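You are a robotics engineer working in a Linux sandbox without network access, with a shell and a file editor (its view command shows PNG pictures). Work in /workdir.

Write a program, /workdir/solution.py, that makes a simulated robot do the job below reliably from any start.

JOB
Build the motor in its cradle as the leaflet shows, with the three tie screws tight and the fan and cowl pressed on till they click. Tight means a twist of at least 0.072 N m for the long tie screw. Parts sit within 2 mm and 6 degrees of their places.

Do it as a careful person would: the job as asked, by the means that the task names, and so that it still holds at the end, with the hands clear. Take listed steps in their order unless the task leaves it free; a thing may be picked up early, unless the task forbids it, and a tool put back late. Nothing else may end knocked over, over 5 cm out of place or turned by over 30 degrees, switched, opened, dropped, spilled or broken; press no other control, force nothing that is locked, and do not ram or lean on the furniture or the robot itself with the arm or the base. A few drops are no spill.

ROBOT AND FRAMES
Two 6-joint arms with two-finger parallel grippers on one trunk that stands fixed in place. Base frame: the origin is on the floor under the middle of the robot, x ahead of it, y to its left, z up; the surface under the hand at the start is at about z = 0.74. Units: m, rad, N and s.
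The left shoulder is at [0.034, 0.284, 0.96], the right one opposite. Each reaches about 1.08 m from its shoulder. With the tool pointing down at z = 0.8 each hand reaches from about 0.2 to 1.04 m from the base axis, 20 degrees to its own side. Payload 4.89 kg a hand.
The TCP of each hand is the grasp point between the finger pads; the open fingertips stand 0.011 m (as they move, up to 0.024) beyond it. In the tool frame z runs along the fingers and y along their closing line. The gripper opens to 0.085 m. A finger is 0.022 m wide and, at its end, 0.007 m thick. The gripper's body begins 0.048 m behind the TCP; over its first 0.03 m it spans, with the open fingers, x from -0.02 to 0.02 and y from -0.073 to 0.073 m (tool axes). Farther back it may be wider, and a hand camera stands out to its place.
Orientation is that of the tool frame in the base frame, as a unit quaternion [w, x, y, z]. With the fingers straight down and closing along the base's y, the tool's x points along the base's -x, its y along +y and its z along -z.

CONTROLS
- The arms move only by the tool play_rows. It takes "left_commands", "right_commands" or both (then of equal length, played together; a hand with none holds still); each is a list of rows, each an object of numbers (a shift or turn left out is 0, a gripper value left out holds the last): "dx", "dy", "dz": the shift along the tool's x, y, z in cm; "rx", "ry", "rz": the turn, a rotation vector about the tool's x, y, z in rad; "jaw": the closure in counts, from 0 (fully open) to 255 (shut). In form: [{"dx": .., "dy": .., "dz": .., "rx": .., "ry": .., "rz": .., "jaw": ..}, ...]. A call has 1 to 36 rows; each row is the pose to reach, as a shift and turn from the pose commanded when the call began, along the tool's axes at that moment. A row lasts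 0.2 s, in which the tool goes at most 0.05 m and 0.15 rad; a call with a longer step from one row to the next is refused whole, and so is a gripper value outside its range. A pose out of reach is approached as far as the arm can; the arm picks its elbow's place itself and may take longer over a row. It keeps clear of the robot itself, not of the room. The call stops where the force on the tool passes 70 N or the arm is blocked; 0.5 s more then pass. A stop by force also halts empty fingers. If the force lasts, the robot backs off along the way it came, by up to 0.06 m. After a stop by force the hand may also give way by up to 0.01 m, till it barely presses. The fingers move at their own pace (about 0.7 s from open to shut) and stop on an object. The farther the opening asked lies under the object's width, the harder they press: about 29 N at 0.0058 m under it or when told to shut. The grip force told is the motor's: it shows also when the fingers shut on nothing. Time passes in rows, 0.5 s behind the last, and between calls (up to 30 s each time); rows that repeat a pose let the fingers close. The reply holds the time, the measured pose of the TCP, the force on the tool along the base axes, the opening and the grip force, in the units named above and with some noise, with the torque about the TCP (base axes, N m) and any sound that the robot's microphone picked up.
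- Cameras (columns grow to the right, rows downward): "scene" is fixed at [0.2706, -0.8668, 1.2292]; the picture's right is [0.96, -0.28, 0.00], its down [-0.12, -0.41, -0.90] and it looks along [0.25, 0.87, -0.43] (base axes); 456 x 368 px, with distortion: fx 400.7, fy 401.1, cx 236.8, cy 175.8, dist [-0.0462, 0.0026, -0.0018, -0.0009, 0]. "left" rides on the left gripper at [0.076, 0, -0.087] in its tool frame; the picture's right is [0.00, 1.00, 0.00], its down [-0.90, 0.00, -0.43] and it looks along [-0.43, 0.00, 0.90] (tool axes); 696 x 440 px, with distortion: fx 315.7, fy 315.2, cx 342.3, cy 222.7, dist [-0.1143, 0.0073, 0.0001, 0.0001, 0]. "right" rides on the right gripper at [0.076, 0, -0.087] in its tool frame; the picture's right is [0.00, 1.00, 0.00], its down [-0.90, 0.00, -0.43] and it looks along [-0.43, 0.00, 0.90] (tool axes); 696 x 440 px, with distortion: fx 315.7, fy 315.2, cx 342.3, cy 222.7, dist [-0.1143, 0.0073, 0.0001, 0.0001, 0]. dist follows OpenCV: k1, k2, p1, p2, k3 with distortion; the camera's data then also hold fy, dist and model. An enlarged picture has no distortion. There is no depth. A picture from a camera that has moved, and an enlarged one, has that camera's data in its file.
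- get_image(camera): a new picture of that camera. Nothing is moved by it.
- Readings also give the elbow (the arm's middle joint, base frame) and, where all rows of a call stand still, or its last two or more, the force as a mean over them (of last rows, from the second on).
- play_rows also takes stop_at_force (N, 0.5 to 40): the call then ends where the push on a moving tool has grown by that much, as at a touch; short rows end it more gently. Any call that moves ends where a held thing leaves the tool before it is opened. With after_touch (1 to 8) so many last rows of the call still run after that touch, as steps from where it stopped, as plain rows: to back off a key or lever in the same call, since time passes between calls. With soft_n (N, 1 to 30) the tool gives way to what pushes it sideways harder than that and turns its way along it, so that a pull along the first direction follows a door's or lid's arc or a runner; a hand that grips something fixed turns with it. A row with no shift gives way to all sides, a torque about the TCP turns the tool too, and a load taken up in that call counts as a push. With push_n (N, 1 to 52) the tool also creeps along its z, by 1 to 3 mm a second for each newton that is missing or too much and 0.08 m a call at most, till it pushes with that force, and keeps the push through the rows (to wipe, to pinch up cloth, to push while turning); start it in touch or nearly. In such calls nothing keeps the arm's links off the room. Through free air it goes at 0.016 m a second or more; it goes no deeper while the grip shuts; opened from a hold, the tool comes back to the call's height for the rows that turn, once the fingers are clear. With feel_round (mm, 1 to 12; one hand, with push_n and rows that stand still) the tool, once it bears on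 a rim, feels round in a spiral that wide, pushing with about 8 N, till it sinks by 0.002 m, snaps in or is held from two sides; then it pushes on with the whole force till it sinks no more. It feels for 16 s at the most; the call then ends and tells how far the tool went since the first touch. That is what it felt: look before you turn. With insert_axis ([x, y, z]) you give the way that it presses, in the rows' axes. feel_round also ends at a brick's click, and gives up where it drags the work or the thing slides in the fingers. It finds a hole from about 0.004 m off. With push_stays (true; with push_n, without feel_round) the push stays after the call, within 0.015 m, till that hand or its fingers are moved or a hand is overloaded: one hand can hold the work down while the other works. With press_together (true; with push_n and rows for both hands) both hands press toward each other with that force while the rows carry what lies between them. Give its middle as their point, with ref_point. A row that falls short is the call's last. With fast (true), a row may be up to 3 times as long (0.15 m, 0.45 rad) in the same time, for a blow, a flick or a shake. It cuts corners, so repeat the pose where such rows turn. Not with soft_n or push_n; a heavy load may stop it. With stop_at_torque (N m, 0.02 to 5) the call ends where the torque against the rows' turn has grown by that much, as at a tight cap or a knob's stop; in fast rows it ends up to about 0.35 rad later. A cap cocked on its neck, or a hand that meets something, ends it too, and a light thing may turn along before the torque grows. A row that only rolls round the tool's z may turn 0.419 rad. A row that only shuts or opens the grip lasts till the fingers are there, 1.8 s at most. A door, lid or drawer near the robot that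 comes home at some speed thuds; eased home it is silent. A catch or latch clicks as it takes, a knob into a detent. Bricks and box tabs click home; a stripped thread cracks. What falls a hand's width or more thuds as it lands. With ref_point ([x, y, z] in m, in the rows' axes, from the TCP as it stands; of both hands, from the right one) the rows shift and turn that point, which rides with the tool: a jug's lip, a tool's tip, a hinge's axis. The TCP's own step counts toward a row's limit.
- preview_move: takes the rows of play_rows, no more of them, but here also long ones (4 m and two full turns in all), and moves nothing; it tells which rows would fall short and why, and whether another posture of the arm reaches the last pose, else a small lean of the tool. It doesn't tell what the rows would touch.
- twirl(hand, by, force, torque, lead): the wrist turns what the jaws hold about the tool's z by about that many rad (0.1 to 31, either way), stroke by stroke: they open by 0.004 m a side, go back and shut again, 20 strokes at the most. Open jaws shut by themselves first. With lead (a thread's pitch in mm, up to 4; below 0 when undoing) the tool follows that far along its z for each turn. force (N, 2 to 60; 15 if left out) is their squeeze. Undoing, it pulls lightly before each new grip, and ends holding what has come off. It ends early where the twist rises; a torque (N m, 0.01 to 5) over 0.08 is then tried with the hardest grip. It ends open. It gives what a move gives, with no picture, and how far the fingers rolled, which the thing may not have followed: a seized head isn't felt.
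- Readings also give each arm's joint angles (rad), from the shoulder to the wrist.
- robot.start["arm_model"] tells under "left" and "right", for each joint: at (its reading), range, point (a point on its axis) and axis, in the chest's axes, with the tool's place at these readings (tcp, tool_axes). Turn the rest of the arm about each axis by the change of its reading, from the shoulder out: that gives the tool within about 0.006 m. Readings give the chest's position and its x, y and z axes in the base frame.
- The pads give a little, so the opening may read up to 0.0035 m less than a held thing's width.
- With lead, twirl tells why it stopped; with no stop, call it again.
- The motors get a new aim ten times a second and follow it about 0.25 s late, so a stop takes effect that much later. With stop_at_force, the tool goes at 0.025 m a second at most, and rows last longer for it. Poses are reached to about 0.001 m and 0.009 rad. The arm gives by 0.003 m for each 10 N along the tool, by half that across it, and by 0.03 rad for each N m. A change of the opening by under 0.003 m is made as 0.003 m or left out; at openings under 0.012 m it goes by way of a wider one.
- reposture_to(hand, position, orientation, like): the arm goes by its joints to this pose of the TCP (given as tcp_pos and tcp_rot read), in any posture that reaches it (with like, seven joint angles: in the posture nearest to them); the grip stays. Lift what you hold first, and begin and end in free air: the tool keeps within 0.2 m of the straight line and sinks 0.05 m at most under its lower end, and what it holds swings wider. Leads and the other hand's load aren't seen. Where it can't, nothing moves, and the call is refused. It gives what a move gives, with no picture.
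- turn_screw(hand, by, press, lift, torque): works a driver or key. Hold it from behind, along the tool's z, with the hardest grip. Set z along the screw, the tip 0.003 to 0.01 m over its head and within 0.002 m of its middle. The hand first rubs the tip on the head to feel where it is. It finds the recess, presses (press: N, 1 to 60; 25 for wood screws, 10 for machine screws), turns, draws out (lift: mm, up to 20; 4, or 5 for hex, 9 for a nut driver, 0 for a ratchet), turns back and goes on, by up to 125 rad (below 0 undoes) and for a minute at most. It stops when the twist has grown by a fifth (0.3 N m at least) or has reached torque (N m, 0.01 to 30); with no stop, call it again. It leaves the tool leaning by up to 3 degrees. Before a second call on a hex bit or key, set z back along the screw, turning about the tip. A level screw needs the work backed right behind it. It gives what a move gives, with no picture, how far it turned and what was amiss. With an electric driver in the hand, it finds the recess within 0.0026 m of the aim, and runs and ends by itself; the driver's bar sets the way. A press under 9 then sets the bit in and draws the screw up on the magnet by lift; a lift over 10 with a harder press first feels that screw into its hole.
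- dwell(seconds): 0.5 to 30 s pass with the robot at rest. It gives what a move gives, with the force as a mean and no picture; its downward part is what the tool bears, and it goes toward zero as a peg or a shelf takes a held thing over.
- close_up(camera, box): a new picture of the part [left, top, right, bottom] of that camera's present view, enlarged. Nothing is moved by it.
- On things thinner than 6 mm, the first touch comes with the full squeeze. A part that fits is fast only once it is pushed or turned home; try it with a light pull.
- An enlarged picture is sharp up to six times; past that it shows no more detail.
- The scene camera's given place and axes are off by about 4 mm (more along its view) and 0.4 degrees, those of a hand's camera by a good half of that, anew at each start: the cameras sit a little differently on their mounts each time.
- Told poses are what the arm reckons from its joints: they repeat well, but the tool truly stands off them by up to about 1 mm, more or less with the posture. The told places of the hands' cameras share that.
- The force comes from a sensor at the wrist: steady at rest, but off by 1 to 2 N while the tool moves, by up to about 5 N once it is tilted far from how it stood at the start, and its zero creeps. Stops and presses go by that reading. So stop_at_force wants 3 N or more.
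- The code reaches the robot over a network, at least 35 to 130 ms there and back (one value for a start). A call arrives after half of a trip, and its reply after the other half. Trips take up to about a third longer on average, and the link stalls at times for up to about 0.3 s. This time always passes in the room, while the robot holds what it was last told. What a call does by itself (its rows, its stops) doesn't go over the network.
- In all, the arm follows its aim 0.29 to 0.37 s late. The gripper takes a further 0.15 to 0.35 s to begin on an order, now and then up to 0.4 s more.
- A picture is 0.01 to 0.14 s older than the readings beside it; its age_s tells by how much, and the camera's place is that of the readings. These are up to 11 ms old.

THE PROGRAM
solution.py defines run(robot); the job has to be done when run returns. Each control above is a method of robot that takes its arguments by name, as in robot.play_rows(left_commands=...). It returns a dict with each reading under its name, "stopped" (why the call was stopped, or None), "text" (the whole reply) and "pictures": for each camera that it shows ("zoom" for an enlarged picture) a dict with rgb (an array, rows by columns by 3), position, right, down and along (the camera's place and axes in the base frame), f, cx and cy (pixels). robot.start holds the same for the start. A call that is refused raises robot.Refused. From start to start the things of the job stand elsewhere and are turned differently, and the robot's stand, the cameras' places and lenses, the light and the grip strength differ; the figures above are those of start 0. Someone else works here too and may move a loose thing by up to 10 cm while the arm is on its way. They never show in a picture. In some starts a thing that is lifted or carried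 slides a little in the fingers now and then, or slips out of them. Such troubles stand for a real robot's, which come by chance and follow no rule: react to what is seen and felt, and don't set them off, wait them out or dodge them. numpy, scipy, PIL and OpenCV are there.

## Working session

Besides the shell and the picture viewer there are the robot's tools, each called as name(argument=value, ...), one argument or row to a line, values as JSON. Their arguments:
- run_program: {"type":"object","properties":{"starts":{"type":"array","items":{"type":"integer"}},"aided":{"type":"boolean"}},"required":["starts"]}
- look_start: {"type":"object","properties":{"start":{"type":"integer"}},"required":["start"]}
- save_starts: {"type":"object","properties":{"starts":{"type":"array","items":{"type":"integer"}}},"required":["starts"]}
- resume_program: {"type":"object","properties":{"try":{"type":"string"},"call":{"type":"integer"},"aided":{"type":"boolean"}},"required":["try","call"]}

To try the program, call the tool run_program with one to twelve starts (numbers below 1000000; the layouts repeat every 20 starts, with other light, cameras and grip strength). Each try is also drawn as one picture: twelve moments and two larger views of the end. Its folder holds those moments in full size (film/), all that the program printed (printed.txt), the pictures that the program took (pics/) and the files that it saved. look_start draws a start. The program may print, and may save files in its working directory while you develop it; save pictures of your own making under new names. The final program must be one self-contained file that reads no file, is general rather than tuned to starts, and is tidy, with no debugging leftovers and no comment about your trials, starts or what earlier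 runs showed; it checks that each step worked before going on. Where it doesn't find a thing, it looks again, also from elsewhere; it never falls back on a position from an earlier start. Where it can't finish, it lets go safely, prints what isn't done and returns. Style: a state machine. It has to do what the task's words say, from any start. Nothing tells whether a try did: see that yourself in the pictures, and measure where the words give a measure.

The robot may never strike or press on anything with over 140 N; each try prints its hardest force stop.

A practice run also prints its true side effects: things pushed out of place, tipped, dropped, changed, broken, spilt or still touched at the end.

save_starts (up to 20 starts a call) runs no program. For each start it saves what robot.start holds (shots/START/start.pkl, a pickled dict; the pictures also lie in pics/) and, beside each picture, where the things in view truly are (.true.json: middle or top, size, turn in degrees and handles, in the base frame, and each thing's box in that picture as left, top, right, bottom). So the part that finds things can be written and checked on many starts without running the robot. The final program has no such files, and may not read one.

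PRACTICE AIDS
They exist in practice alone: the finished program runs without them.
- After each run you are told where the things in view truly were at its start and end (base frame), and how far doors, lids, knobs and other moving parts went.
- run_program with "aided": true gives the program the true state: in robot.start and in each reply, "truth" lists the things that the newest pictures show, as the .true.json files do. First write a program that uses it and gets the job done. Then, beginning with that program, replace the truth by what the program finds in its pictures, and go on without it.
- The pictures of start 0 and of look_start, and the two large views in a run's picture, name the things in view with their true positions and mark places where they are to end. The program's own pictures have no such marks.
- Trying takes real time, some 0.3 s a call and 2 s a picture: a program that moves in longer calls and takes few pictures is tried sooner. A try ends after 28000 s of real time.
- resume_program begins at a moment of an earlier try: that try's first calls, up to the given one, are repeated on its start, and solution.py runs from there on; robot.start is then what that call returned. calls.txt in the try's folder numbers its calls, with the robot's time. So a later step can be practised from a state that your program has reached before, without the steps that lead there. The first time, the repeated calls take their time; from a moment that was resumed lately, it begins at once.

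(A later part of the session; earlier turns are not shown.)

```bash
cd /workdir; cat src/c_vision.py
```

```text
# -------------------------------------------------------------------- vision

def brightness_slopes(image):
    return [cv2.Sobel(image, cv2.CV_32F, *way, scale=1 / 8) for way in ((1, 0), (0, 1))]


def hidden(points, eye, solids):
    """Which points are behind one of the solids."""
    behind = np.zeros(len(points), bool)
    for shape, pose in solids:
        behind |= shape.hides(pose.local(points), pose.local(eye))
    return behind


class View:
    """An undistorted picture with its camera's pose and its brightness slopes."""

    def __init__(self, picture, mount=None, tint=None):
        rgb = np.ascontiguousarray(picture["rgb"])
        self.f, self.cx, self.cy = picture["f"], picture["cx"], picture["cy"]
        axes = np.column_stack([picture["right"], picture["down"], picture["along"]])
        self.told = Pose(picture["position"], Rotation.from_matrix(axes).as_matrix())
        self.camera = self.told * mount if mount else self.told
        self.image = cv2.GaussianBlur(rgb.astype(np.float32), (0, 0), 1.1)
        self.size = np.array(rgb.shape[1::-1])
        self.dx, self.dy = brightness_slopes(self.image)
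        self.grain = max(0.35, float(np.percentile(np.linalg.norm(self.dx, axis=2), 30)) * 1.3)
        self.tint, self.maps, self.blockers = tint, None, []

    def edge_maps(self):
        if self.maps is None:
            self.maps = direction_maps(self.dx / self.grain, self.dy / self.grain)
        return self.maps

    def pixels(self):
        return np.stack(np.meshgrid(*(np.arange(float(size)) for size in self.size)), -1)

    def table_colour(self):
        grid = np.stack(np.meshgrid(*np.linspace(*WORK_AREA, 60).T, [TABLE]), -1).reshape(-1, 3)
        uv = self.project(grid)
        return np.median(self.read(self.image, uv[self.inside(uv)]), axis=0)

    def strangeness(self, uv):
        """How far the colours of pixels are from the table's, in light or shade; from 1 on it counts."""
        shade = np.log((self.read(self.image, uv) + 8) / (self.tint + 8))
        return np.maximum(np.std(shade, axis=-1) / 0.065, -shade.mean(-1) / 0.9)

    def shows(self, uv, solids):
        """Which pixels one of the solids covers."""
        return hidden(self.camera.p + self.rays(uv).reshape(-1, 3), self.camera.p, solids).reshape(uv.shape[:-1])

    def covered(self, solids, margin):
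        """A mask of the solids, with a margin of that many pixels."""
        mask = np.uint8(self.shows(self.pixels()[::2, ::2], solids))
        return cv2.resize(cv2.dilate(mask, np.ones((margin + 1,) * 2, np.uint8)), tuple(self.size)) > 0

    def marked(self, solids, margin):
        """A picture that is 1 on unknown things, -1 on the bare table and 0 on the known solids."""
        strange = np.clip(2 * self.strangeness(self.pixels()) - 2, -1, 1)
        return np.float32(strange * ~self.covered(solids + self.blockers, margin))

    def project(self, points):
        local = self.camera.local(points)
        depth = np.maximum(local[..., 2:], 1e-3)
        return local[..., :2] / depth * self.f + [self.cx, self.cy]

    def rays(self, uv):
        flat = (np.asarray(uv, float) - [self.cx, self.cy]) / self.f
        return np.concatenate([flat, np.ones_like(flat[..., :1])], -1) @ self.camera.R.T

    def on_level(self, uv, level):
        rays = self.rays(uv)
        return self.camera.p + rays * (level - self.camera.p[2]) / np.minimum(rays[..., 2:], -0.05)

    def inside(self, uv, margin=3):
        return np.all((uv >= margin) & (uv < self.size - margin), axis=-1)

    def scale(self, point):
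        """Pixels to the metre at a point."""
        return self.f / max(self.camera.local(point)[2], 0.02)

    @staticmethod
    def read(image, uv):
        uv = np.asarray(uv, np.float32)
        flat = uv.reshape(-1, 2)
        padded = np.pad(flat, ((0, -len(flat) % 1024), (0, 0))).reshape(-1, 1024, 2)
        values = cv2.remap(image, padded, None, cv2.INTER_LINEAR, borderMode=cv2.BORDER_REPLICATE)
        return values.reshape(-1, *image.shape[2:])[:len(flat)].reshape(*uv.shape[:-1], *image.shape[2:])

    def slopes(self, uv, normal):
        """The slopes of the colours across and along an edge, in units of the grain."""
        dx, dy = self.read(self.dx, uv), self.read(self.dy, uv)
        nx, ny = normal[..., :1], normal[..., 1:]
        return (dx * nx + dy * ny) / self.grain, (dy * nx - dx * ny) / self.grain


class Outline:
    """The edge points of a shape that a view shows, with their normals in the picture."""

    def __init__(self, view, shape, pose, blockers=(), spacing=5):
        eye = view.camera.p
        points, tangents, self.tags = shape.edges(pose.local(eye), spacing / view.scale(pose.at(shape.middle)))
        world = pose.at(points)
        uv = view.project(world)
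        along = view.project(world + tangents @ pose.R.T * 1e-4) - uv
        keep = view.inside(uv) & ~shape.hides(points, pose.local(eye))
        keep &= ~hidden(world, eye, [*blockers, *view.blockers])
        along = unit(along[keep])
        self.points, self.uv, self.tags = points[keep], uv[keep], self.tags[keep]
        self.normal = np.column_stack([-along[:, 1], along[:, 0]])


def edge_worth(across, along):
    """Between 0 and 1: how much the slopes look like an edge of the wanted direction."""
    across, along = np.sum(across ** 2, axis=-1), np.sum(along ** 2, axis=-1)
    return np.maximum(across - 3 * along, 0) / (across + along + 12)


def nearest_edges(view, uv, normal, reach):
    """For each point the offset of the best edge within reach along its normal, and its weight."""
    steps = np.arange(-np.ceil(reach) - 1, np.ceil(reach) + 1.5, 0.5 if reach < 5 else 1.0)
    tangent = np.column_stack([normal[:, 1], -normal[:, 0]])
    line = uv[:, None] + steps[:, None] * normal[:, None]
    band = line[None] + np.array([-1.5, 0, 1.5])[:, None, None, None] * tangent[None, :, None]
    across, along = (slope.mean(0) for slope in view.slopes(band, normal[None, :, None]))
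    strength, worth = np.linalg.norm(across, axis=-1), edge_worth(across, along)
    before, here, after = strength[:, :-2], strength[:, 1:-1], strength[:, 2:]
    merit = (here > before) * (here >= after) * worth[:, 1:-1] * here ** 0.3
    merit *= np.exp(-(steps[1:-1] / reach) ** 2 * 1.5)
    rows, best = np.arange(len(uv)), merit.argmax(1)
    before, here, after = before[rows, best], here[rows, best], after[rows, best]
    between = 0.5 * (after - before) / np.maximum(2 * here - before - after, 1e-6)
    offset = steps[1:-1][best] + np.clip(between, -0.5, 0.5) * (steps[1] - steps[0])
    return offset, worth[rows, best + 1] * (merit[rows, best] > 0)


def edge_equations(view, outline, pose, reach):
    """Weighted equations of the edge offsets, in shifts and turns of the thing."""
    world = pose.at(outline.points)
    offset, weight = nearest_edges(view, view.project(world), outline.normal, reach)
    local = view.camera.local(world)
    gain = np.column_stack([outline.normal, -np.sum(outline.normal * local[:, :2], 1) / local[:, 2]])
    outward = gain @ view.camera.R.T
    weight = weight / (1 + (offset / max(0.4 * reach, 0.8)) ** 2) ** 2
    return np.hstack([outward, np.cross(world - pose.p, outward)]), offset * local[:, 2] / view.f, weight


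def direction_maps(dx, dy, count=12):
    """For each of count directions, a picture of how well thin edges of that normal show."""
    xx, xy, yy = np.sum(dx * dx, 2), np.sum(dx * dy, 2), np.sum(dy * dy, 2)
    whole, maps = xx + yy, []
    for angle in np.arange(count) * np.pi / count:
        cos, sin = np.float32(np.cos(angle)), np.float32(np.sin(angle))
        across = cos * cos * xx + 2 * cos * sin * xy + sin * sin * yy
        around = cv2.blur(across, (7, 7))
        maps.append(np.maximum(4 * across - 3 * whole, 0) / (0.7 * whole + 0.6 * around + 12))
    return np.array(maps)


def slide_scores(maps, uv, normal, reach):
    """The mean edge worth of an outline for each shift within reach (columns, rows)."""
    reach = np.asarray(reach, int)
    bins = np.round(np.arctan2(normal[:, 1], normal[:, 0]) / np.pi * len(maps)).astype(int) % len(maps)
    scores = np.zeros(2 * reach[::-1] + 1, np.float32)
    size = np.array(maps.shape[:0:-1])
    for point, k in zip(np.round(uv).astype(int), bins):
        low, high = np.maximum(point - reach, 0), np.minimum(point + reach + 1, size)
        if np.all(high > low):
            a, b = low - point + reach, high - point + reach
            scores[a[1]:b[1], a[0]:b[0]] += maps[k, low[1]:high[1], low[0]:high[0]]
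    return scores / max(len(uv), 1)


def peaks(scores, count, apart):
    """The best local maxima as (score, column, row)."""
    rows, columns = np.nonzero(scores >= cv2.dilate(scores, np.ones((2 * apart + 1,) * 2, np.uint8)))
    order = np.argsort(-scores[rows, columns])[:count]
    return [(float(scores[rows[k], columns[k]]), columns[k], rows[k]) for k in order]


class Fit:
    """A pose measured in a view: how well its edges show, and how firmly they fix the pose."""

    def __init__(self, pose, score=0.0, firmness=None):
        self.pose, self.score = pose, score
        self.firmness = np.zeros((6, 6)) if firmness is None else firmness


def slack(shift, angles, axes=np.eye(3), lever=(0, 0, 0)):
    """How far a pose may be off: mm along the axes, degrees about them round a pivot lever behind its foot."""
    effect = np.block([[axes, np.cross(axes.T, lever).T], [np.zeros((3, 3)), axes]])
    return effect @ np.diag(np.r_[np.multiply(shift, MM), np.multiply(angles, DEG)] ** 2) @ effect.T


def refine(views, shape, guess, spread, blockers=(), reaches=(6, 4, 3, 2, 1.5)):
    """Pulls a shape onto the edges near it in some views, as far as the slack in spread lets it."""
    pose, prior = guess, np.linalg.inv(spread)
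    for reach in reaches:
        outlines = [Outline(view, shape, pose, blockers) for view in views]
        if min(len(outline.uv) for outline in outlines) < 12:
            return Fit(pose)
        equations = [edge_equations(view, outline, pose, reach) for view, outline in zip(views, outlines)]
        effect, offset, weight = map(np.concatenate, zip(*equations))
        weight = weight * min(1.0, 60 / len(weight)) / (0.15 * MM) ** 2
        firmness = effect.T @ (effect * weight[:, None])
        away = np.r_[pose.p - guess.p, turn_vector(pose.R @ guess.R.T)]
        step = np.linalg.solve(firmness + prior, effect.T @ (offset * weight) - prior @ away)
        pose = Pose(pose.p + step[:3], turn(step[3:]) @ pose.R)
    edges = [nearest_edges(view, view.project(pose.at(outline.points)), outline.normal, 2)
             for view, outline in zip(views, outlines)]
    return Fit(pose, min(np.mean(worth * np.exp(-(offset / 1.3) ** 2)) for offset, worth in edges), firmness)


def match(view, shape, guess, spread, blockers=(), reach=4 * MM, variants=None, tries=3):
    """The best fit of a shape within reach of a guess, or of any variant of the guess."""
    found = []
    for start in variants or [guess]:
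        outline = Outline(view, shape, start, blockers, spacing=7)
        if len(outline.uv) < 10:
            continue
        middle = start.at(outline.points.mean(0))
        pixels = int(min(reach * view.scale(middle), 150)) + 1
        scores = slide_scores(view.edge_maps(), outline.uv, outline.normal, (pixels, pixels))
        slope = (view.project(middle + np.eye(3) * 1e-4) - view.project(middle)).T / 1e-4
        loose = spread[:3, :3] @ slope.T
        for score, column, row in peaks(cv2.GaussianBlur(scores, (0, 0), 1.0), tries, 3):
            shift = loose @ np.linalg.solve(slope @ loose, [column - pixels, row - pixels])
            found.append((score, start.moved(shift)))
    found.sort(key=lambda item: -item[0])
    fits = [refine([view], shape, pose, spread, blockers) for _, pose in found[:tries]]
    return max(fits, key=lambda fit: fit.score, default=Fit(guess))


def solve_mount(views, fits, start):
    """How the camera truly sits on its hand, and where the thing is that all views show."""
    spread = np.array([2.5 * MM, 2.5 * MM, 5 * MM] + [0.005] * 3 + [0.01, 0.01, 1 * MM] + [0.002, 0.002, 0.2])
    wobble = np.diag(np.square([0.25 * MM] * 3 + [0.002] * 3))
    matrix, pull = np.diag(1 / spread ** 2), np.zeros(12)
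    for view, fit in zip(views, fits):
        pose = view.told * view.camera.inverse() * fit.pose
        axes, lever = view.told.R, np.cross(np.eye(3), pose.p - view.told.p).T
        effect = np.hstack([-np.block([[axes, lever @ axes], [np.zeros((3, 3)), axes]]), np.eye(6)])
        weight = np.linalg.inv(np.linalg.inv(fit.firmness + np.eye(6)) + wobble)
        matrix += effect.T @ weight @ effect
        pull += effect.T @ weight @ np.r_[pose.p - start.p, turn_vector(pose.R @ start.R.T)]
    found = np.linalg.solve(matrix, pull)
    return Pose(found[:3], turn(found[3:6])), Pose(start.p + found[6:9], yawed(start.yaw + found[11]))


def calibrated(views, shape, start):
    """The camera's mount and the pose of a thing on the table; and how many of the views agree with them."""
    mount, pose = Pose(), start
    for depths, reach in ((range(-12, 13, 3), 12 * MM), ((-2, 0, 2), 3 * MM)):
        fits = []
        for view in views:
            view.camera = view.told * mount
            variants = [pose.moved(unit(pose.p - view.camera.p) * depth * MM) for depth in depths]
            fits.append(match(view, shape, pose, slack((3, 3, 3), (0.3, 0.3, 3)), (), reach, variants, tries=5))
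        sure = [k for k, fit in enumerate(fits) if fit.score > 0.5]
        mount, pose = solve_mount([views[k] for k in sure], [fits[k] for k in sure], Pose(start.p, pose.R))
    return mount, pose, len(sure)


def standing(shape, pose):
    """The stand of a thing that waits at a pose, as a list of solids."""
    return [(shape.stand, Pose(pose.p - UP * shape.sunk))] if shape.stand else []


def apartness(view, shape, pose):
    """Two shares: how well the thing covers the table, and how much bare table is round it."""
    solids = [(shape, pose)] + standing(shape, pose)
    corners = view.project(np.vstack([solid.hull(place) for solid, place in solids]))
    pitch = (shape.stand or shape).radius / 14 * view.scale(pose.p)
    uv = np.stack(np.meshgrid(*(np.arange(a - 7 * pitch, b + 7 * pitch, pitch)
                                for a, b in zip(corners.min(0), corners.max(0)))), -1)
    away = cv2.distanceTransform(np.uint8(~view.shows(uv, solids)), cv2.DIST_L2, 3)
    seen, strange = view.inside(uv) & ~view.shows(uv, view.blockers), view.strangeness(uv)
    body, halo = away == 0, (away > 2.5) & (away < 4.5)
    cover = np.sum(body & seen & (strange > (0.8 if shape.stand else 1.2))) / max(body.sum(), 1)
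    return cover, np.mean((strange[halo & seen] < 1.4).tolist() or [0])


def sightings(view, shape, table, count=4):
    """Fits of a waiting thing at the places of a view where its top rings show best."""
    level = table + shape.sunk
    corners = view.on_level([[0, 0], [view.size[0], 0], view.size, [0, view.size[1]]], level + shape.rings[0][3])
    low, high = np.maximum(corners[:, :2].min(0), WORK_AREA[0]), np.minimum(corners[:, :2].max(0), WORK_AREA[1])
    if np.any(high - low < 20 * MM):
        return []
    pitch = max(np.sqrt(np.prod(high - low)) / 500, min(shape.radius / 10, 1.25 * MM))
    grid = np.stack(np.meshgrid(*(np.arange(a, b, pitch) for a, b in zip(low, high))), -1)
    scores, planes = 0, {}
    for _, _, radius, z, _, _ in shape.rings[:shape.top]:
        key = round(z / (2 * MM))
        if key not in planes:
            flat = view.read(view.image, view.project(np.dstack([grid, np.full(grid.shape[:2], level + z)])))
            planes[key] = direction_maps(*brightness_slopes(flat / view.grain))
        angles = np.arange(24) * np.pi / 12
        normal, half = np.column_stack([np.cos(angles), np.sin(angles)]), np.array(grid.shape[1::-1]) // 2
        scores = scores + slide_scores(planes[key], half + normal * radius / pitch, normal, half)
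    fits = []
    for _, column, row in peaks(cv2.GaussianBlur(scores, (0, 0), 0.7), count, 6):
        guess = Pose([*(low + pitch * np.array([column, row])), level])
        fits.append(match(view, shape, guess, slack((2, 2, 0.5), (0.1, 0.1, 3)), standing(shape, guess),
                          reach=3 * MM, variants=shape.turns(guess), tries=2))
    return fits


def changes(before, after, table):
    """How much each pixel of a view differs from an earlier view from the same place; from 1 on it counts."""
    uv, near = after.pixels(), np.ones((3, 3), np.uint8)
    new = np.log(after.image + 30)
    old = np.log(before.read(before.image, before.project(after.on_level(uv, table + 30 * MM))) + 30)
    old += np.median(new - old, axis=(0, 1))
    light = np.maximum(new - cv2.dilate(old, near), cv2.erode(old, near) - new).max(-1)
    colour = np.min([np.std(new - np.roll(old, shift, (0, 1)), axis=-1) for shift in product((-1, 0, 1), repeat=2)], 0)
    change = np.maximum(colour / 0.03, light / 0.12)
    return change * (after.strangeness(uv) > 0.6) * ~after.covered(before.blockers, 12)


def patches(change, count=4):
    """The weightiest connected parts of a change, each as a mask."""
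    total, labels = cv2.connectedComponents(cv2.dilate(np.uint8(change > 1), np.ones((5, 5), np.uint8)))
    weights = np.bincount(labels.ravel(), np.clip(change - 1, 0, 1.5).ravel())
    return [(labels == k) & (change > 1) for k in np.argsort(-weights)[:count] if weights[k] > 20]


def overlap(view, shape, pose, patch, blockers):
    """The share that a patch and the part of a thing that shows have in common."""
    uv = view.pixels()[::5, ::5]
    body, patch = view.shows(uv, [(shape, pose)]), patch[::5, ::5]
    points = view.camera.p + view.rays(uv[body]) * view.camera.local(pose.at(shape.middle))[2]
    body[body] = patch[body] | ~hidden(points, view.camera.p, blockers)
    return np.sum(body & patch) / max(np.sum(body | patch), 1)


def hunt(view, shape, patch, levels, blockers, count=6):
    """The likeliest poses of a thing that rests in any way on one of the levels, where the view shows a patch."""
    middle = np.argwhere(patch).mean(0)[::-1]
    shrink = min(80 / max(shape.height, 2 * shape.radius) / view.scale(view.on_level(middle, levels[0])), 1)
    small, weight = (cv2.resize(image, None, fx=shrink, fy=shrink, interpolation=cv2.INTER_AREA)
                     for image in (view.image, np.float32(patch)))
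    maps = direction_maps(*brightness_slopes(cv2.GaussianBlur(small, (0, 0), 0.8) / view.grain))
    maps = np.array([cv2.GaussianBlur(one, (0, 0), 0.8) for one in maps])
    maps *= 0.3 + 0.7 * cv2.dilate(weight, np.ones((5, 5), np.uint8))
    found, total, reach = [], 1500, np.array([36, 36])
    for level, k in product(levels, range(total // (1 + shape.reversible))):
        axes = yawed(2.4 * k) @ turn([0, np.arccos(1 - (2 * k + 1) / total), 0])
        height = level + shape.resting(axes)
        outline = Outline(view, shape, Pose(view.on_level(middle, height) - axes @ shape.middle, axes), (), 4 / shrink)
        scores = slide_scores(maps, (outline.uv + 0.5) * shrink - 0.5, outline.normal, reach)
        shift = (cv2.minMaxLoc(scores)[3] - reach) / shrink
        found.append(Fit(Pose(view.on_level(middle + shift, height) - axes @ shape.middle, axes),
                         scores.max() * np.sqrt(len(outline.uv))))
    found = sorted(found, key=lambda fit: -fit.score)[:200]
    found.sort(key=lambda fit: -fit.score * overlap(view, shape, fit.pose, patch, blockers))
    fits = []
    while found and len(fits) < count:
        guess = found[0].pose
        found = [fit for fit in found
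                 if fit.pose.R[:, 2] @ guess.R[:, 2] < np.cos(12 * DEG) or norm(fit.pose.p - guess.p) > 20 * MM]
        spread = slack((3, 3, 3), (5, 5, 5), lever=-guess.R @ shape.middle)
        fit = match(view, shape, guess, spread, blockers, 3 * MM, shape.turns(guess), tries=2)
        fits.append(refine([view], shape, fit.pose, spread, blockers))
        fits[-1].score *= np.sqrt(overlap(view, shape, fits[-1].pose, patch, blockers))
    return [fit.pose for fit in sorted(fits, key=lambda fit: -fit.score)[:4]]


def lying(marks, shape, levels, floor):
    """The pose of a slender thing, at about one of the levels, whose silhouette is most like what some views mark.

    marks: views, each with a picture that is 1 on the thing, -1 beside it and 0 where that can't be told.
    floor: tells for points how high the things under them are.
    The pose is bred from many guesses, each a middle and an axis.
    """
    heights = np.r_[-0.04, np.linspace(0.01, 0.98, 48), 1.04] * shape.height
    radii = np.array([max([tube[3] for tube in shape.tubes if tube[4] < z < tube[5]] + [2 * MM]) for z in heights])
    along, across = heights - shape.height / 2, np.outer(radii, [-1.15, -0.8, -0.4, 0, 0.4, 0.8, 1.15])
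    balance, weights = np.average(along, weights=radii ** 2), np.outer(radii / radii.sum(), [-1, 1, 1, 1, 1, 1, -1]) / 7
    across[:, [0, -1]] += [-1.2 * MM, 1.2 * MM]                  # the outermost samples are to fall beside it,
    weights[[0, -1]] = -0.005                                    # and the first and last ones beyond its ends

    def worth(middles, axes):
        spines = middles[:, None] + along[:, None] * axes[:, None]
        sunk = floor(spines[:, 2::5]) + radii[2::5] - spines[:, 2::5, 2]
        total = -np.abs(sunk.max(1)) / 0.15
        for view, mark in marks:
            sides = np.cross(axes, unit(middles - view.camera.p))
            points = spines[:, :, None] + across[..., None] * unit(sides)[:, None, None]
            alike = np.sum(view.read(np.pad(mark[1:-1, 1:-1], 1), view.project(points)) * weights, axis=(1, 2))
            total += alike * np.linalg.norm(sides, axis=1) / len(marks)
        return total

    chance, count = np.random.default_rng(0), 6000
    axes = unit(chance.normal(size=(count, 3)) * [1, 1, 0.2])
    spots = np.vstack([view.on_level(chance.choice(np.argwhere(mark >= mark.max()), 200)[:, ::-1], level)
                       for view, mark in marks for level in levels])
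    middles = np.resize(spots, (count, 3)) + UP * chance.uniform(0, 1.3 * shape.radius, (count, 1))
    middles += axes * chance.uniform(-0.4, 0.4, (count, 1)) * shape.height
    for spread in np.geomspace(0.1, 0.003, 24):
        best = np.tile(np.argsort((middles + axes * balance)[:, 2] / 0.4 - worth(middles, axes))[:40], 25)
        steps = chance.normal(size=(3, len(best), 3)) * spread * (np.arange(len(best)) >= 40)[:, None]
        middles = middles[best] + (steps[0] * 0.3 + axes[best] * steps[1, :, :1]) * shape.height
        axes = unit(axes[best] + steps[2]) * np.where(np.arange(len(best)) < 850, 1, -1)[:, None]
    pose = Pose(middles[0], yawed(np.arctan2(axes[0, 1], axes[0, 0])) @ turn([0, np.arccos(axes[0, 2]), 0]))
    return Fit(pose * Pose(-shape.middle), worth(middles[:1], axes[:1])[0])


def confirmed(first, second, shape, pose, blockers):
    """The best fit in two views of a thing that the first of them shows as if at a pose."""
    ray = unit(pose.at(shape.middle) - first.camera.p)
    hinge = unit(np.cross(ray, pose.R[:, 2]))
    variants = [swung(pose, shape.middle, turn(hinge * angle * DEG) @ pose.R[:, 2]).moved(ray * depth * MM)
                for angle in range(-18, 19, 3) for depth in range(-16, 17, 8)]
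    spread = slack((1, 1, 5), (3, 3, 3), swing(UP, -ray), -pose.R @ shape.middle)
    fit = match(second, shape, pose, spread, blockers, 3 * MM, variants, tries=4)
    return refine([first, second], shape, fit.pose, spread, blockers, (10, 8, 6, 4, 3, 2))


def corners(mask):
    """The pixels at the corners of the box round a mask."""
    return np.array([[x, y] for x in (columns.min(), columns.max()) for y in (rows.min(), rows.max())])
```

```bash
cd /workdir; ls runs/039_start1 | head -30; cat dev/sl.py; cat dev/log.py; cat dev/inject.py
```

```text
calls.txt
film
film.png
log.txt
m001_sight_cradle.jpg
m001_sight_cradle.pkl
m002_locate_flange.jpg
m002_locate_flange.pkl
m003_locate_flange.jpg
m003_locate_flange.pkl
m004_carry_flange.jpg
m004_carry_flange.pkl
m005_carry_flange.jpg
m005_carry_flange.pkl
m006_check_flange.jpg
m006_check_flange.pkl
m007_sight_flange.jpg
m007_sight_flange.pkl
m008_locate_bearing.jpg
m008_locate_bearing.pkl
m009_locate_bearing.jpg
m009_locate_bearing.pkl
m010_carry_bearing.jpg
m010_carry_bearing.pkl
m011_carry_bearing.jpg
m011_carry_bearing.pkl
m012_check_bearing.jpg
m012_check_bearing.pkl
m013_sight_flange.jpg
m013_sight_flange.pkl
#!/usr/bin/env python3
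"""short log: sl.py RUN [from] [to] : states, fits, truth, stops, messages"""
import sys,re,glob
run=glob.glob('/workdir/runs/'+sys.argv[1])[0]; a=sys.argv[2] if len(sys.argv)>2 else '=='; b=sys.argv[3] if len(sys.argv)>3 else None
on=False; out=[]; truth=[]
for l in open(run+'/log.txt'):
    l=l.rstrip()
    if not on and re.search(a,l): on=True
    elif on and b and re.search(b,l): break
    if not on or 'preview' in l or l.startswith('    hold') or l.startswith('    [('): continue
    if l.startswith('=='): m=re.match(r'== (\w+) (.*?) *\(call (\d+)',l); out.append('\n' * (m[1] in('choose','aim_driver'))+'[%s%s %s]'%(m[1],' '+m[2] if m[1]=='choose' else '',m[3])); continue
    m=re.match(r'\s+fit (m\d+) (.*) score (\S+) at (\(.*?\)) yaw (\S+) tilt (\(.*?\)) moved \[(.*?)\] dyaw (\S+)',l)
    if m:
        d=[float(x) for x in m[7].split()]; out.append('%s %s %s%s'%(m[1],m[2].split()[-1],m[3][1:],' d(%.1f %.1f %.1f)'%tuple(d) if max(map(abs,d))>1.2 else '')); continue
    if l.strip().startswith('truth'): truth.append(l.strip()[6:].replace('.0','').replace('yaw ','y').replace('tilt ','t')); continue
    m=re.match(r'\s+#(\d+) t\d+ (\w) (\w+) n\d+ (.*?) -> (\(.*?\)) h(\S+) lean(\(.*?\)) F(\[.*?\]) M.*? w(\S+) g(\d+) ?(.*)',l)
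    if m:
        t=m[11]; t=re.sub(r'stopped in row (\d+) .*?: the force on the tool changed.*',r'STOP',t); t=re.sub(r'stopped in row \d+ .*?: (.{0,30}).*',r'\1',t)
        if t or m[3]=='turn_screw': out.append('#%s %s w%s %s%s'%(m[1],m[5],m[9],t,' T:'+truth[-1] if truth else ''))
        truth=[]; continue
    out.append(l.strip())
print(' '.join(out).replace(' \n','\n'))


# ===== development logging (not part of the final file)
import pickle as _pk, os as _os, time as _time, traceback as _tb, re as _re
np.set_printoptions(precision=2, suppress=True, linewidth=200)
_S = {'n': 0, 'b': None, 'calls': 0, 't': 0, 'truth': None}
_LOG = open('log.txt', 'w')
def _p(*a):
    print(*a, file=_LOG); _LOG.flush()
_print = print
def print(*a, **k):
    _print(*a, **k)
    if not k: _p('!!', *a)
def _f(p):
    return '(%.1f %.1f %.1f)' % tuple((np.asarray(p) - [0, 0, 0.74]) * 1000)
def _tv(pose):
    return '(%.1f %.1f)' % (pose.R[0, 2] / DEG, pose.R[1, 2] / DEG)
_KNOWN = {}
def _truth(things):
    things = things['things'] if isinstance(things, dict) else things
    for t in things:
        name = t['name'].split()[-1]; c = np.array(t['centre']); old = _KNOWN.setdefault(name, [])
        if any(norm(c - o[0]) < 0.0016 and abs(t.get('tilt', 0) - o[1]) < 2 and abs(wrap(t['yaw'] - o[2], 360)) < 3 for o in old): continue
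        many = {'bearing': 2, 'screw': 3}.get(name, 1)
        if len(old) >= many and _S['calls'] > 2: _p('     truth', name, '(%.0f %.0f %.0f)' % tuple((c - [0, 0, .74]) * 1000), 'yaw', t['yaw'], 'tilt', t.get('tilt'))
        old.append((c, t.get('tilt', 0), t['yaw']))
        if many == 1: del old[:-1]
class _Robot:
    def __init__(s, r): s.r = r; s.start = r.start; s.Refused = r.Refused
    def __getattr__(s, name):
        def call(**k):
            _S['calls'] += 1
            try: rep = getattr(s.r, name)(**k)
            except s.r.Refused as e:
                _p('  #%d %s REFUSED %s' % (_S['calls'], name, e)); raise
            _S['t'] = rep.get('time_s', _S['t'])
            if rep.get('truth'): _truth(rep['truth']); _S['truth'] = rep['truth']
            if name in ('close_up', 'get_image', 'preview_move'):
                if name == 'preview_move': _p('  preview', rep['text'][:200])
                return rep
            side = k.get('hand') or ('left' if 'left_commands' in k else 'right' if 'right_commands' in k else _S['b'].arm.side)
            rows = k.get(side + '_commands', [])
            opt = {a: b for a, b in k.items() if 'commands' not in a and a != 'hand'}
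            w, x, y, z = rep[side + '_tcp_rot']; P = Pose(rep[side + '_tcp_pos'], Rotation.from_quat([x, y, z, w]).as_matrix())
            extra = [l for l in rep['text'].split('\n') if not _re.match(r'(time_s|left_|right_|chest|truth|left joints|right joints)', l) and l.strip()]
            _p('  #%d t%.0f %s %s n%d %s -> %s h%.1f lean%s F%s M%s w%.1f g%.0f %s' % (_S['calls'], _S['t'], side[0], name, len(rows), opt or '', _f(P.p), heading(P) / DEG, _tv(P),
               rep[side + '_wrist_force'], rep[side + '_moment'], rep[side + '_gripper_width'] * 1000, rep[side + '_finger_force'], ' | '.join(extra)[:600]))
            return rep
        return call
def _draw(view, shape, fit, guess, blockers, tag):
    im = np.clip(view.image, 0, 255).astype(np.uint8)[:, :, ::-1].copy()
    for u, v in Outline(view, shape, fit.pose, blockers, spacing=7).uv: cv2.circle(im, (int(round(u)), int(round(v))), 1, (0, 0, 255), -1)
    _S['n'] += 1; name = 'm%03d_%s_%s.jpg' % (_S['n'], tag, shape.name.split()[-1])
    cv2.putText(im, '%.2f' % fit.score, (3, 32), 0, 0.6, (255, 0, 0), 2); cv2.imwrite(name, im); return name
_match = match
def match(view, shape, guess, spread, blockers=(), *a, **k):
    fit = _match(view, shape, guess, spread, blockers, *a, **k)
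    import sys
    who = sys._getframe(1).f_code.co_name
    if who == 'check_hold': _S['holds'] = _S.get('holds', 0) + 1
    if who not in ('sightings', 'calibrated', 'hunt', 'confirmed', 'examine'):
        name = _draw(view, shape, fit, guess, blockers, _S.get('state', ''))
        _pk.dump(dict(call=view.call, camera=(view.camera.p, view.camera.R), shape=shape.name, guess=(guess.p, guess.R), fit=(fit.pose.p, fit.pose.R), spread=spread, tint=view.tint,
                      tool=view.tool, opening=view.opening, blockers=[(s.name, p.p, p.R) for s, p in [*blockers, *view.blockers[1:]]], who=who, pic=view.pic), open(name[:-4] + '.pkl', 'wb'))
        _p('   fit %s %s score %.2f at %s yaw %.1f tilt %s moved %s dyaw %.1f' % (name[:4], shape.name, fit.score, _f(fit.pose.p), fit.pose.yaw / DEG, _tv(fit.pose), (fit.pose.p - guess.p) * 1000, wrap(fit.pose.yaw - guess.yaw) / DEG), who)
    return fit
_picture = Arm.picture
def _pic(self, box):
    v = _picture(self, box); v.call = _S['calls']; v.tool = (self.pose.p, self.pose.R); v.opening = self.opening; return v
Arm.picture = _pic
_vinit = View.__init__
def _vi(self, picture, *a):
    _vinit(self, picture, *a); self.pic = dict(picture); self.pic['rgb'] = cv2.imencode('.jpg', np.ascontiguousarray(picture['rgb']), [1, 97])[1]
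View.__init__ = _vi
def _wrap(name):
    f = getattr(Builder, name)
    def g(self, *a, **k):
        _S['state'] = name
        _p('== %s %s  (call %d, t %.0f)' % (name, self.todo[0].shape.name if self.todo else '', _S['calls'], _S['t']))
        if name in ('choose', 'aim_driver', 'search', 'present', 'carry'): _save(self, name)
        if STOP(self, name): return None
        r = f(self, *a, **k)
        if name == 'survey': _p('   ', [(t.shape.name, _f(t.pose.p), round(t.worth, 2)) for t in self.bench.loose])
        if name == 'calibrate': _p('   ', [(s, a.mount.p * 1000, turn_vector(a.mount.R) * 1000, a.table) for s, a in self.arms.items()])
        if self.hold: _p('    hold', self.hold.p * 1000, _tv(self.hold))
        return r
    g.__name__ = name; setattr(Builder, name, g)
_NAMES = {id(v): k for k, v in globals().items() if isinstance(v, Shape)}
View.__getstate__ = lambda s: dict(pic=s.pic, camera=s.camera, tint=s.tint, opening=s.opening, tool=s.tool)
def _vset(s, d):
    pic = dict(d['pic']); pic['rgb'] = cv2.imdecode(pic['rgb'], 1); s.__init__(pic, None, d['tint']); s.camera = d['camera']; s.opening = d['opening']; s.tool = d['tool']; s.blockers = [(fingers(s.opening), Pose(*s.tool))]
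View.__setstate__ = _vset
class _P(_pk.Pickler):
    def persistent_id(s, o):
        if isinstance(o, Shape) and id(o) in _NAMES: return ('shape', _NAMES[id(o)])
        if isinstance(o, Step): return ('step', STEPS.index(o))
        if isinstance(o, _Robot): return ('robot', 0)
        if isinstance(o, Grasp): return ('grasp', [g for s in STEPS for g in (s.top, *s.sides)].index(o))
        if isinstance(o, type) and o.__name__ in globals() and globals()[o.__name__] is o and o is not Rotation: return ('class', o.__name__)
class _U(_pk.Unpickler):
    def persistent_load(s, i): return {'shape': globals().get, 'class': globals().get, 'step': STEPS.__getitem__, 'grasp': [g for s in STEPS for g in (s.top, *s.sides)].__getitem__, 'robot': lambda _: _S['robot']}[i[0]](i[1])
def _save(b, name):
    _P(open('s%03d_%s.pkl' % (_S['calls'], name), 'wb')).dump({k: v for k, v in b.__dict__.items() if not callable(v) or k == 'robot'})
for _n in ('survey calibrate choose sight locate grip carry insert press check finish tighten aim_driver set_down give_up search present offer take_back').split():
    if hasattr(Builder, _n): _wrap(_n)
def _true(shape, near):
    th = _S['truth'] or []; th = th['things'] if isinstance(th, dict) else th
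    c = [t for t in th if t['name'].split()[-1] == shape.name.split()[-1]]
    if not c: return 'no truth'
    t = min(c, key=lambda t: norm(near - t['centre'])); return 'truth off %s t%d y%d' % (((near - t['centre']) / MM).round().astype(int), t['tilt'], t['yaw'])
_examine = Builder.examine
def _ex(self, view, change):
    _S['n'] += 1; im = np.clip(view.image, 0, 255).astype(np.uint8)[:, :, ::-1].copy()
    for k, p in enumerate(patches(change, 3)): im[p] = im[p] * 0.5 + np.array([(0, 0, 127), (0, 127, 0), (127, 0, 0)][k])
    cv2.imwrite('m%03d_change.jpg' % _S['n'], im); _p('   change m%03d' % _S['n'], [int(p.sum()) for p in patches(change, 3)])
    _S['views'] = []; shape = self.thing.shape
    for fit in _examine(self, view, change):
        ims = []; _S['n'] += 1
        for v in _S['views'][-2:]:
            im = np.clip(v.image, 0, 255).astype(np.uint8)[:, :, ::-1].copy()
            for u, w in Outline(v, shape, fit.pose, self.bench.solids(), spacing=7).uv: cv2.circle(im, (int(round(u)), int(round(w))), 1, (0, 0, 255), -1)
            cv2.putText(im, '%.2f' % fit.score, (3, 32), 0, 0.8, (255, 0, 0), 2); ims.append(cv2.resize(im, (696, 440)))
        cv2.imwrite('m%03d_examine_%s.jpg' % (_S['n'], shape.name.split()[-1]), np.hstack(ims))
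        _P(open('m%03d_examine.pkl' % _S['n'], 'wb')).dump(dict(view=view, views=_S['views'], change=np.float16(change), fit=fit, shape=shape, solids=self.bench.solids(), truth=_S['truth'], before=self.before[2]))
        _p('   exam m%03d %.2f at %s tilt %.0f %s' % (_S['n'], fit.score, _f(fit.pose.at(shape.middle)), fit.pose.tilt / DEG, _true(shape, fit.pose.at(shape.middle))))
        yield fit
Builder.examine = _ex
_look = Arm.look
def _lk(self, *a, **k):
    v = _look(self, *a, **k); _S.setdefault('views', []).append(v); del _S['views'][:-12]; return v
Arm.look = _lk
_grip = Builder.grip
def _gr(self):
    t = self.thing
    if not t.waits: _p('   astray %s %s y%.0f l%.0f at %s tilt %.0f %s' % (self.arm.side, 'top' if self.grasp is self.step.top else self.step.sides.index(self.grasp), self.approach[0] / DEG, self.approach[1] / DEG, _f(t.pose.at(t.shape.middle)), t.pose.tilt / DEG, _true(t.shape, t.pose.at(t.shape.middle))))
    return _grip(self)
_gr.__name__ = 'grip'; Builder.grip = _gr
def run(robot):
    robot = _S['robot'] = _Robot(robot)
    global START
    START = ([n for n, k in globals().get('KEYS', {}).items() if norm(np.r_[robot.start['left_tcp_pos'], robot.start['right_tcp_pos']] - k) < 0.002] + [-1])[0]
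    if robot.start.get('truth'): _truth(robot.start['truth'])
    try:
        if RESUME:
            b = Builder.__new__(Builder); b.__dict__ = _U(open(RESUME, 'rb')).load(); _S['b'] = b
            name = _os.path.basename(RESUME)[:-4]; _S['calls'] = int(name[1:].split('_')[0])
            first = getattr(b, name.split('_', 1)[1])
            if 'HOOK' in globals(): first = HOOK(b) or first
            b.survey = first
        else:
            b = _S['b'] = Builder(robot)
            if 'SETUP' in globals(): SETUP(b)
        b.run()
    except Exception:
        _p(_tb.format_exc()); print(_tb.format_exc()[-600:])
    print('calls', _S['calls'], 't', _S['t'], 'todo', [s.shape.name for s in b.todo])
RESUME = None
def STOP(b, name): return _S['t'] > LIMIT.get(START, LIMIT[None]) and not b.hold and not b.giver or (name == 'tighten' and START in NO_TIGHTEN)
def SETUP(b):
    """practice only: opens the fingers at a planned share of a carry or an insertion"""
    _p('START', START)
    plan = dict(PLAN.get(START, {}))
    if START in PLAN and 9 not in plan: b.todo = [s for s in b.todo if s.shape is not DRIVER]
    play0 = Arm.play
    def play(arm, poses, jaw=None, **k):
        i = STEPS.index(b.step) if b.todo else -1
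        if i in plan and b.hold and len(poses) > 3 and (_S['state'] in ('carry', 'aim_driver') if plan[i][0] == 'c' else _S['state'] == 'insert' and 'stop_at_force' in k):
            share = plan.pop(i)[1]; n = max(1, int(round(share * (len(poses) - 1))) + 1); _p('!! INJECT', b.step.shape.name, share)
            if 'stop_at_force' in k:
                play0(arm, poses[:n], jaw, **k); play0(arm, [arm.aim], jaw_count(min(b.grasp.width + 0.012, 0.085)))
            else:
                rows = arm.commands(poses[:n][:36])
                for r in rows[arm.side + '_commands'][-2:]: r['jaw'] = round(jaw_count(min(b.grasp.width + 0.016, 0.085)))
                arm.take(b.robot.play_rows(**rows)); arm.aim = arm.pose
            arm.rest(1.0); arm.stopped = 'the held thing left the tool'
            return False
        return play0(arm, poses, jaw, **k)
    Arm.play = play
    give_up0 = b.give_up
    def give_up(trouble):
        give_up0(trouble)
        if START in PLAN and b.todo and STEPS.index(b.step) >= 6 and not b.hold and len(b.todo) > 1:
            gone = b.todo.pop(0); _p('!! SKIP', gone.shape.name)
            if gone.shape is SCREW: b.todo = [s for s in b.todo if s.shape is not DRIVER]
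            b.bench.forget(b.thing); b.setbacks, b.bad_yaws, b.blanks = 0, [], []
            b.survey = b.choose; b.run()
    b.give_up = give_up
```

```bash
cd /workdir; grep -n "#45[0-9] \|#46[0-2] " runs/039_start1/log.txt | cut -c1-330; grep -n "^45[5-9]\|^46[01]" runs/039_start1/calls.txt | cut -c1-400
```

```text
624:  #452 t832 r play_rows n19  -> (379.7 -579.6 380.6) h-0.1 lean(-0.2 -0.1) F[0.1, -0.6, -0.6] M[0.07, 0.03, 0.01] w84.5 g0 
627:  #454 t834 l play_rows n4  -> (379.1 580.1 379.8) h0.1 lean(0.0 -0.1) F[0.6, -0.7, 0.6] M[0.09, 0.1, -0.02] w84.5 g0 
628:  #455 t839 r play_rows n22  -> (473.6 25.6 210.5) h-0.1 lean(-0.2 -0.2) F[0.3, -0.7, 0.0] M[0.06, 0.02, 0.02] w84.5 g0 
630:  #457 t844 r play_rows n22  -> (380.0 -580.1 379.8) h-0.1 lean(-0.1 -0.1) F[0.6, 0.0, -0.4] M[-0.02, 0.09, 0.03] w84.5 g0 
635:  #458 t850 l play_rows n24  -> (437.9 37.0 150.5) h-102.7 lean(4.3 19.0) F[-1.1, 4.7, 5.2] M[-0.16, 0.04, 0.06] w19.1 g0 stops so far: 1, the hardest at 70 N | stopped in row 21 (left hand): the force on the tool passed its limit at 70 N (the readings are from after the stop); the commanded pose is now the measured one
638:  #459 t852 l play_rows n10  -> (462.4 -59.3 53.8) h-123.2 lean(12.3 18.6) F[-0.3, 0.1, 1.7] M[-0.1, 0.0, -0.04] w19.1 g0 stops so far: 1, the hardest at 70 N
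641:  #460 t853 l play_rows n2  -> (462.4 -59.3 54.0) h-123.2 lean(12.3 18.6) F[0.1, -0.2, 1.7] M[-0.06, 0.04, -0.01] w19.1 g0 stops so far: 1, the hardest at 70 N
642:  #461 t856 l play_rows n8 {'stop_at_force': 6} -> (466.7 -51.6 30.8) h-123.6 lean(12.3 18.6) F[0.2, -0.5, 3.9] M[-0.09, 0.1, -0.01] w19.1 g0 stops so far: 1, the hardest at 70 N | stopped in row 8 (left hand): the force on the tool changed by as much as was asked; the commanded pose now lies on the row's line, as far along 
643:  #462 t857 l play_rows n2  -> (467.6 -50.7 31.9) h-123.7 lean(12.4 18.6) F[0.0, 0.1, 1.7] M[-0.11, 0.03, -0.03] w19.1 g0 stops so far: 1, the hardest at 70 N
455:455 838.8 s play_rows
456:456 838.9 s close_up
457:457 844.2 s play_rows
458:458 849.5 s play_rows
459:459 852.2 s play_rows
460:460 853.3 s play_rows
461:461 855.5 s play_rows
```

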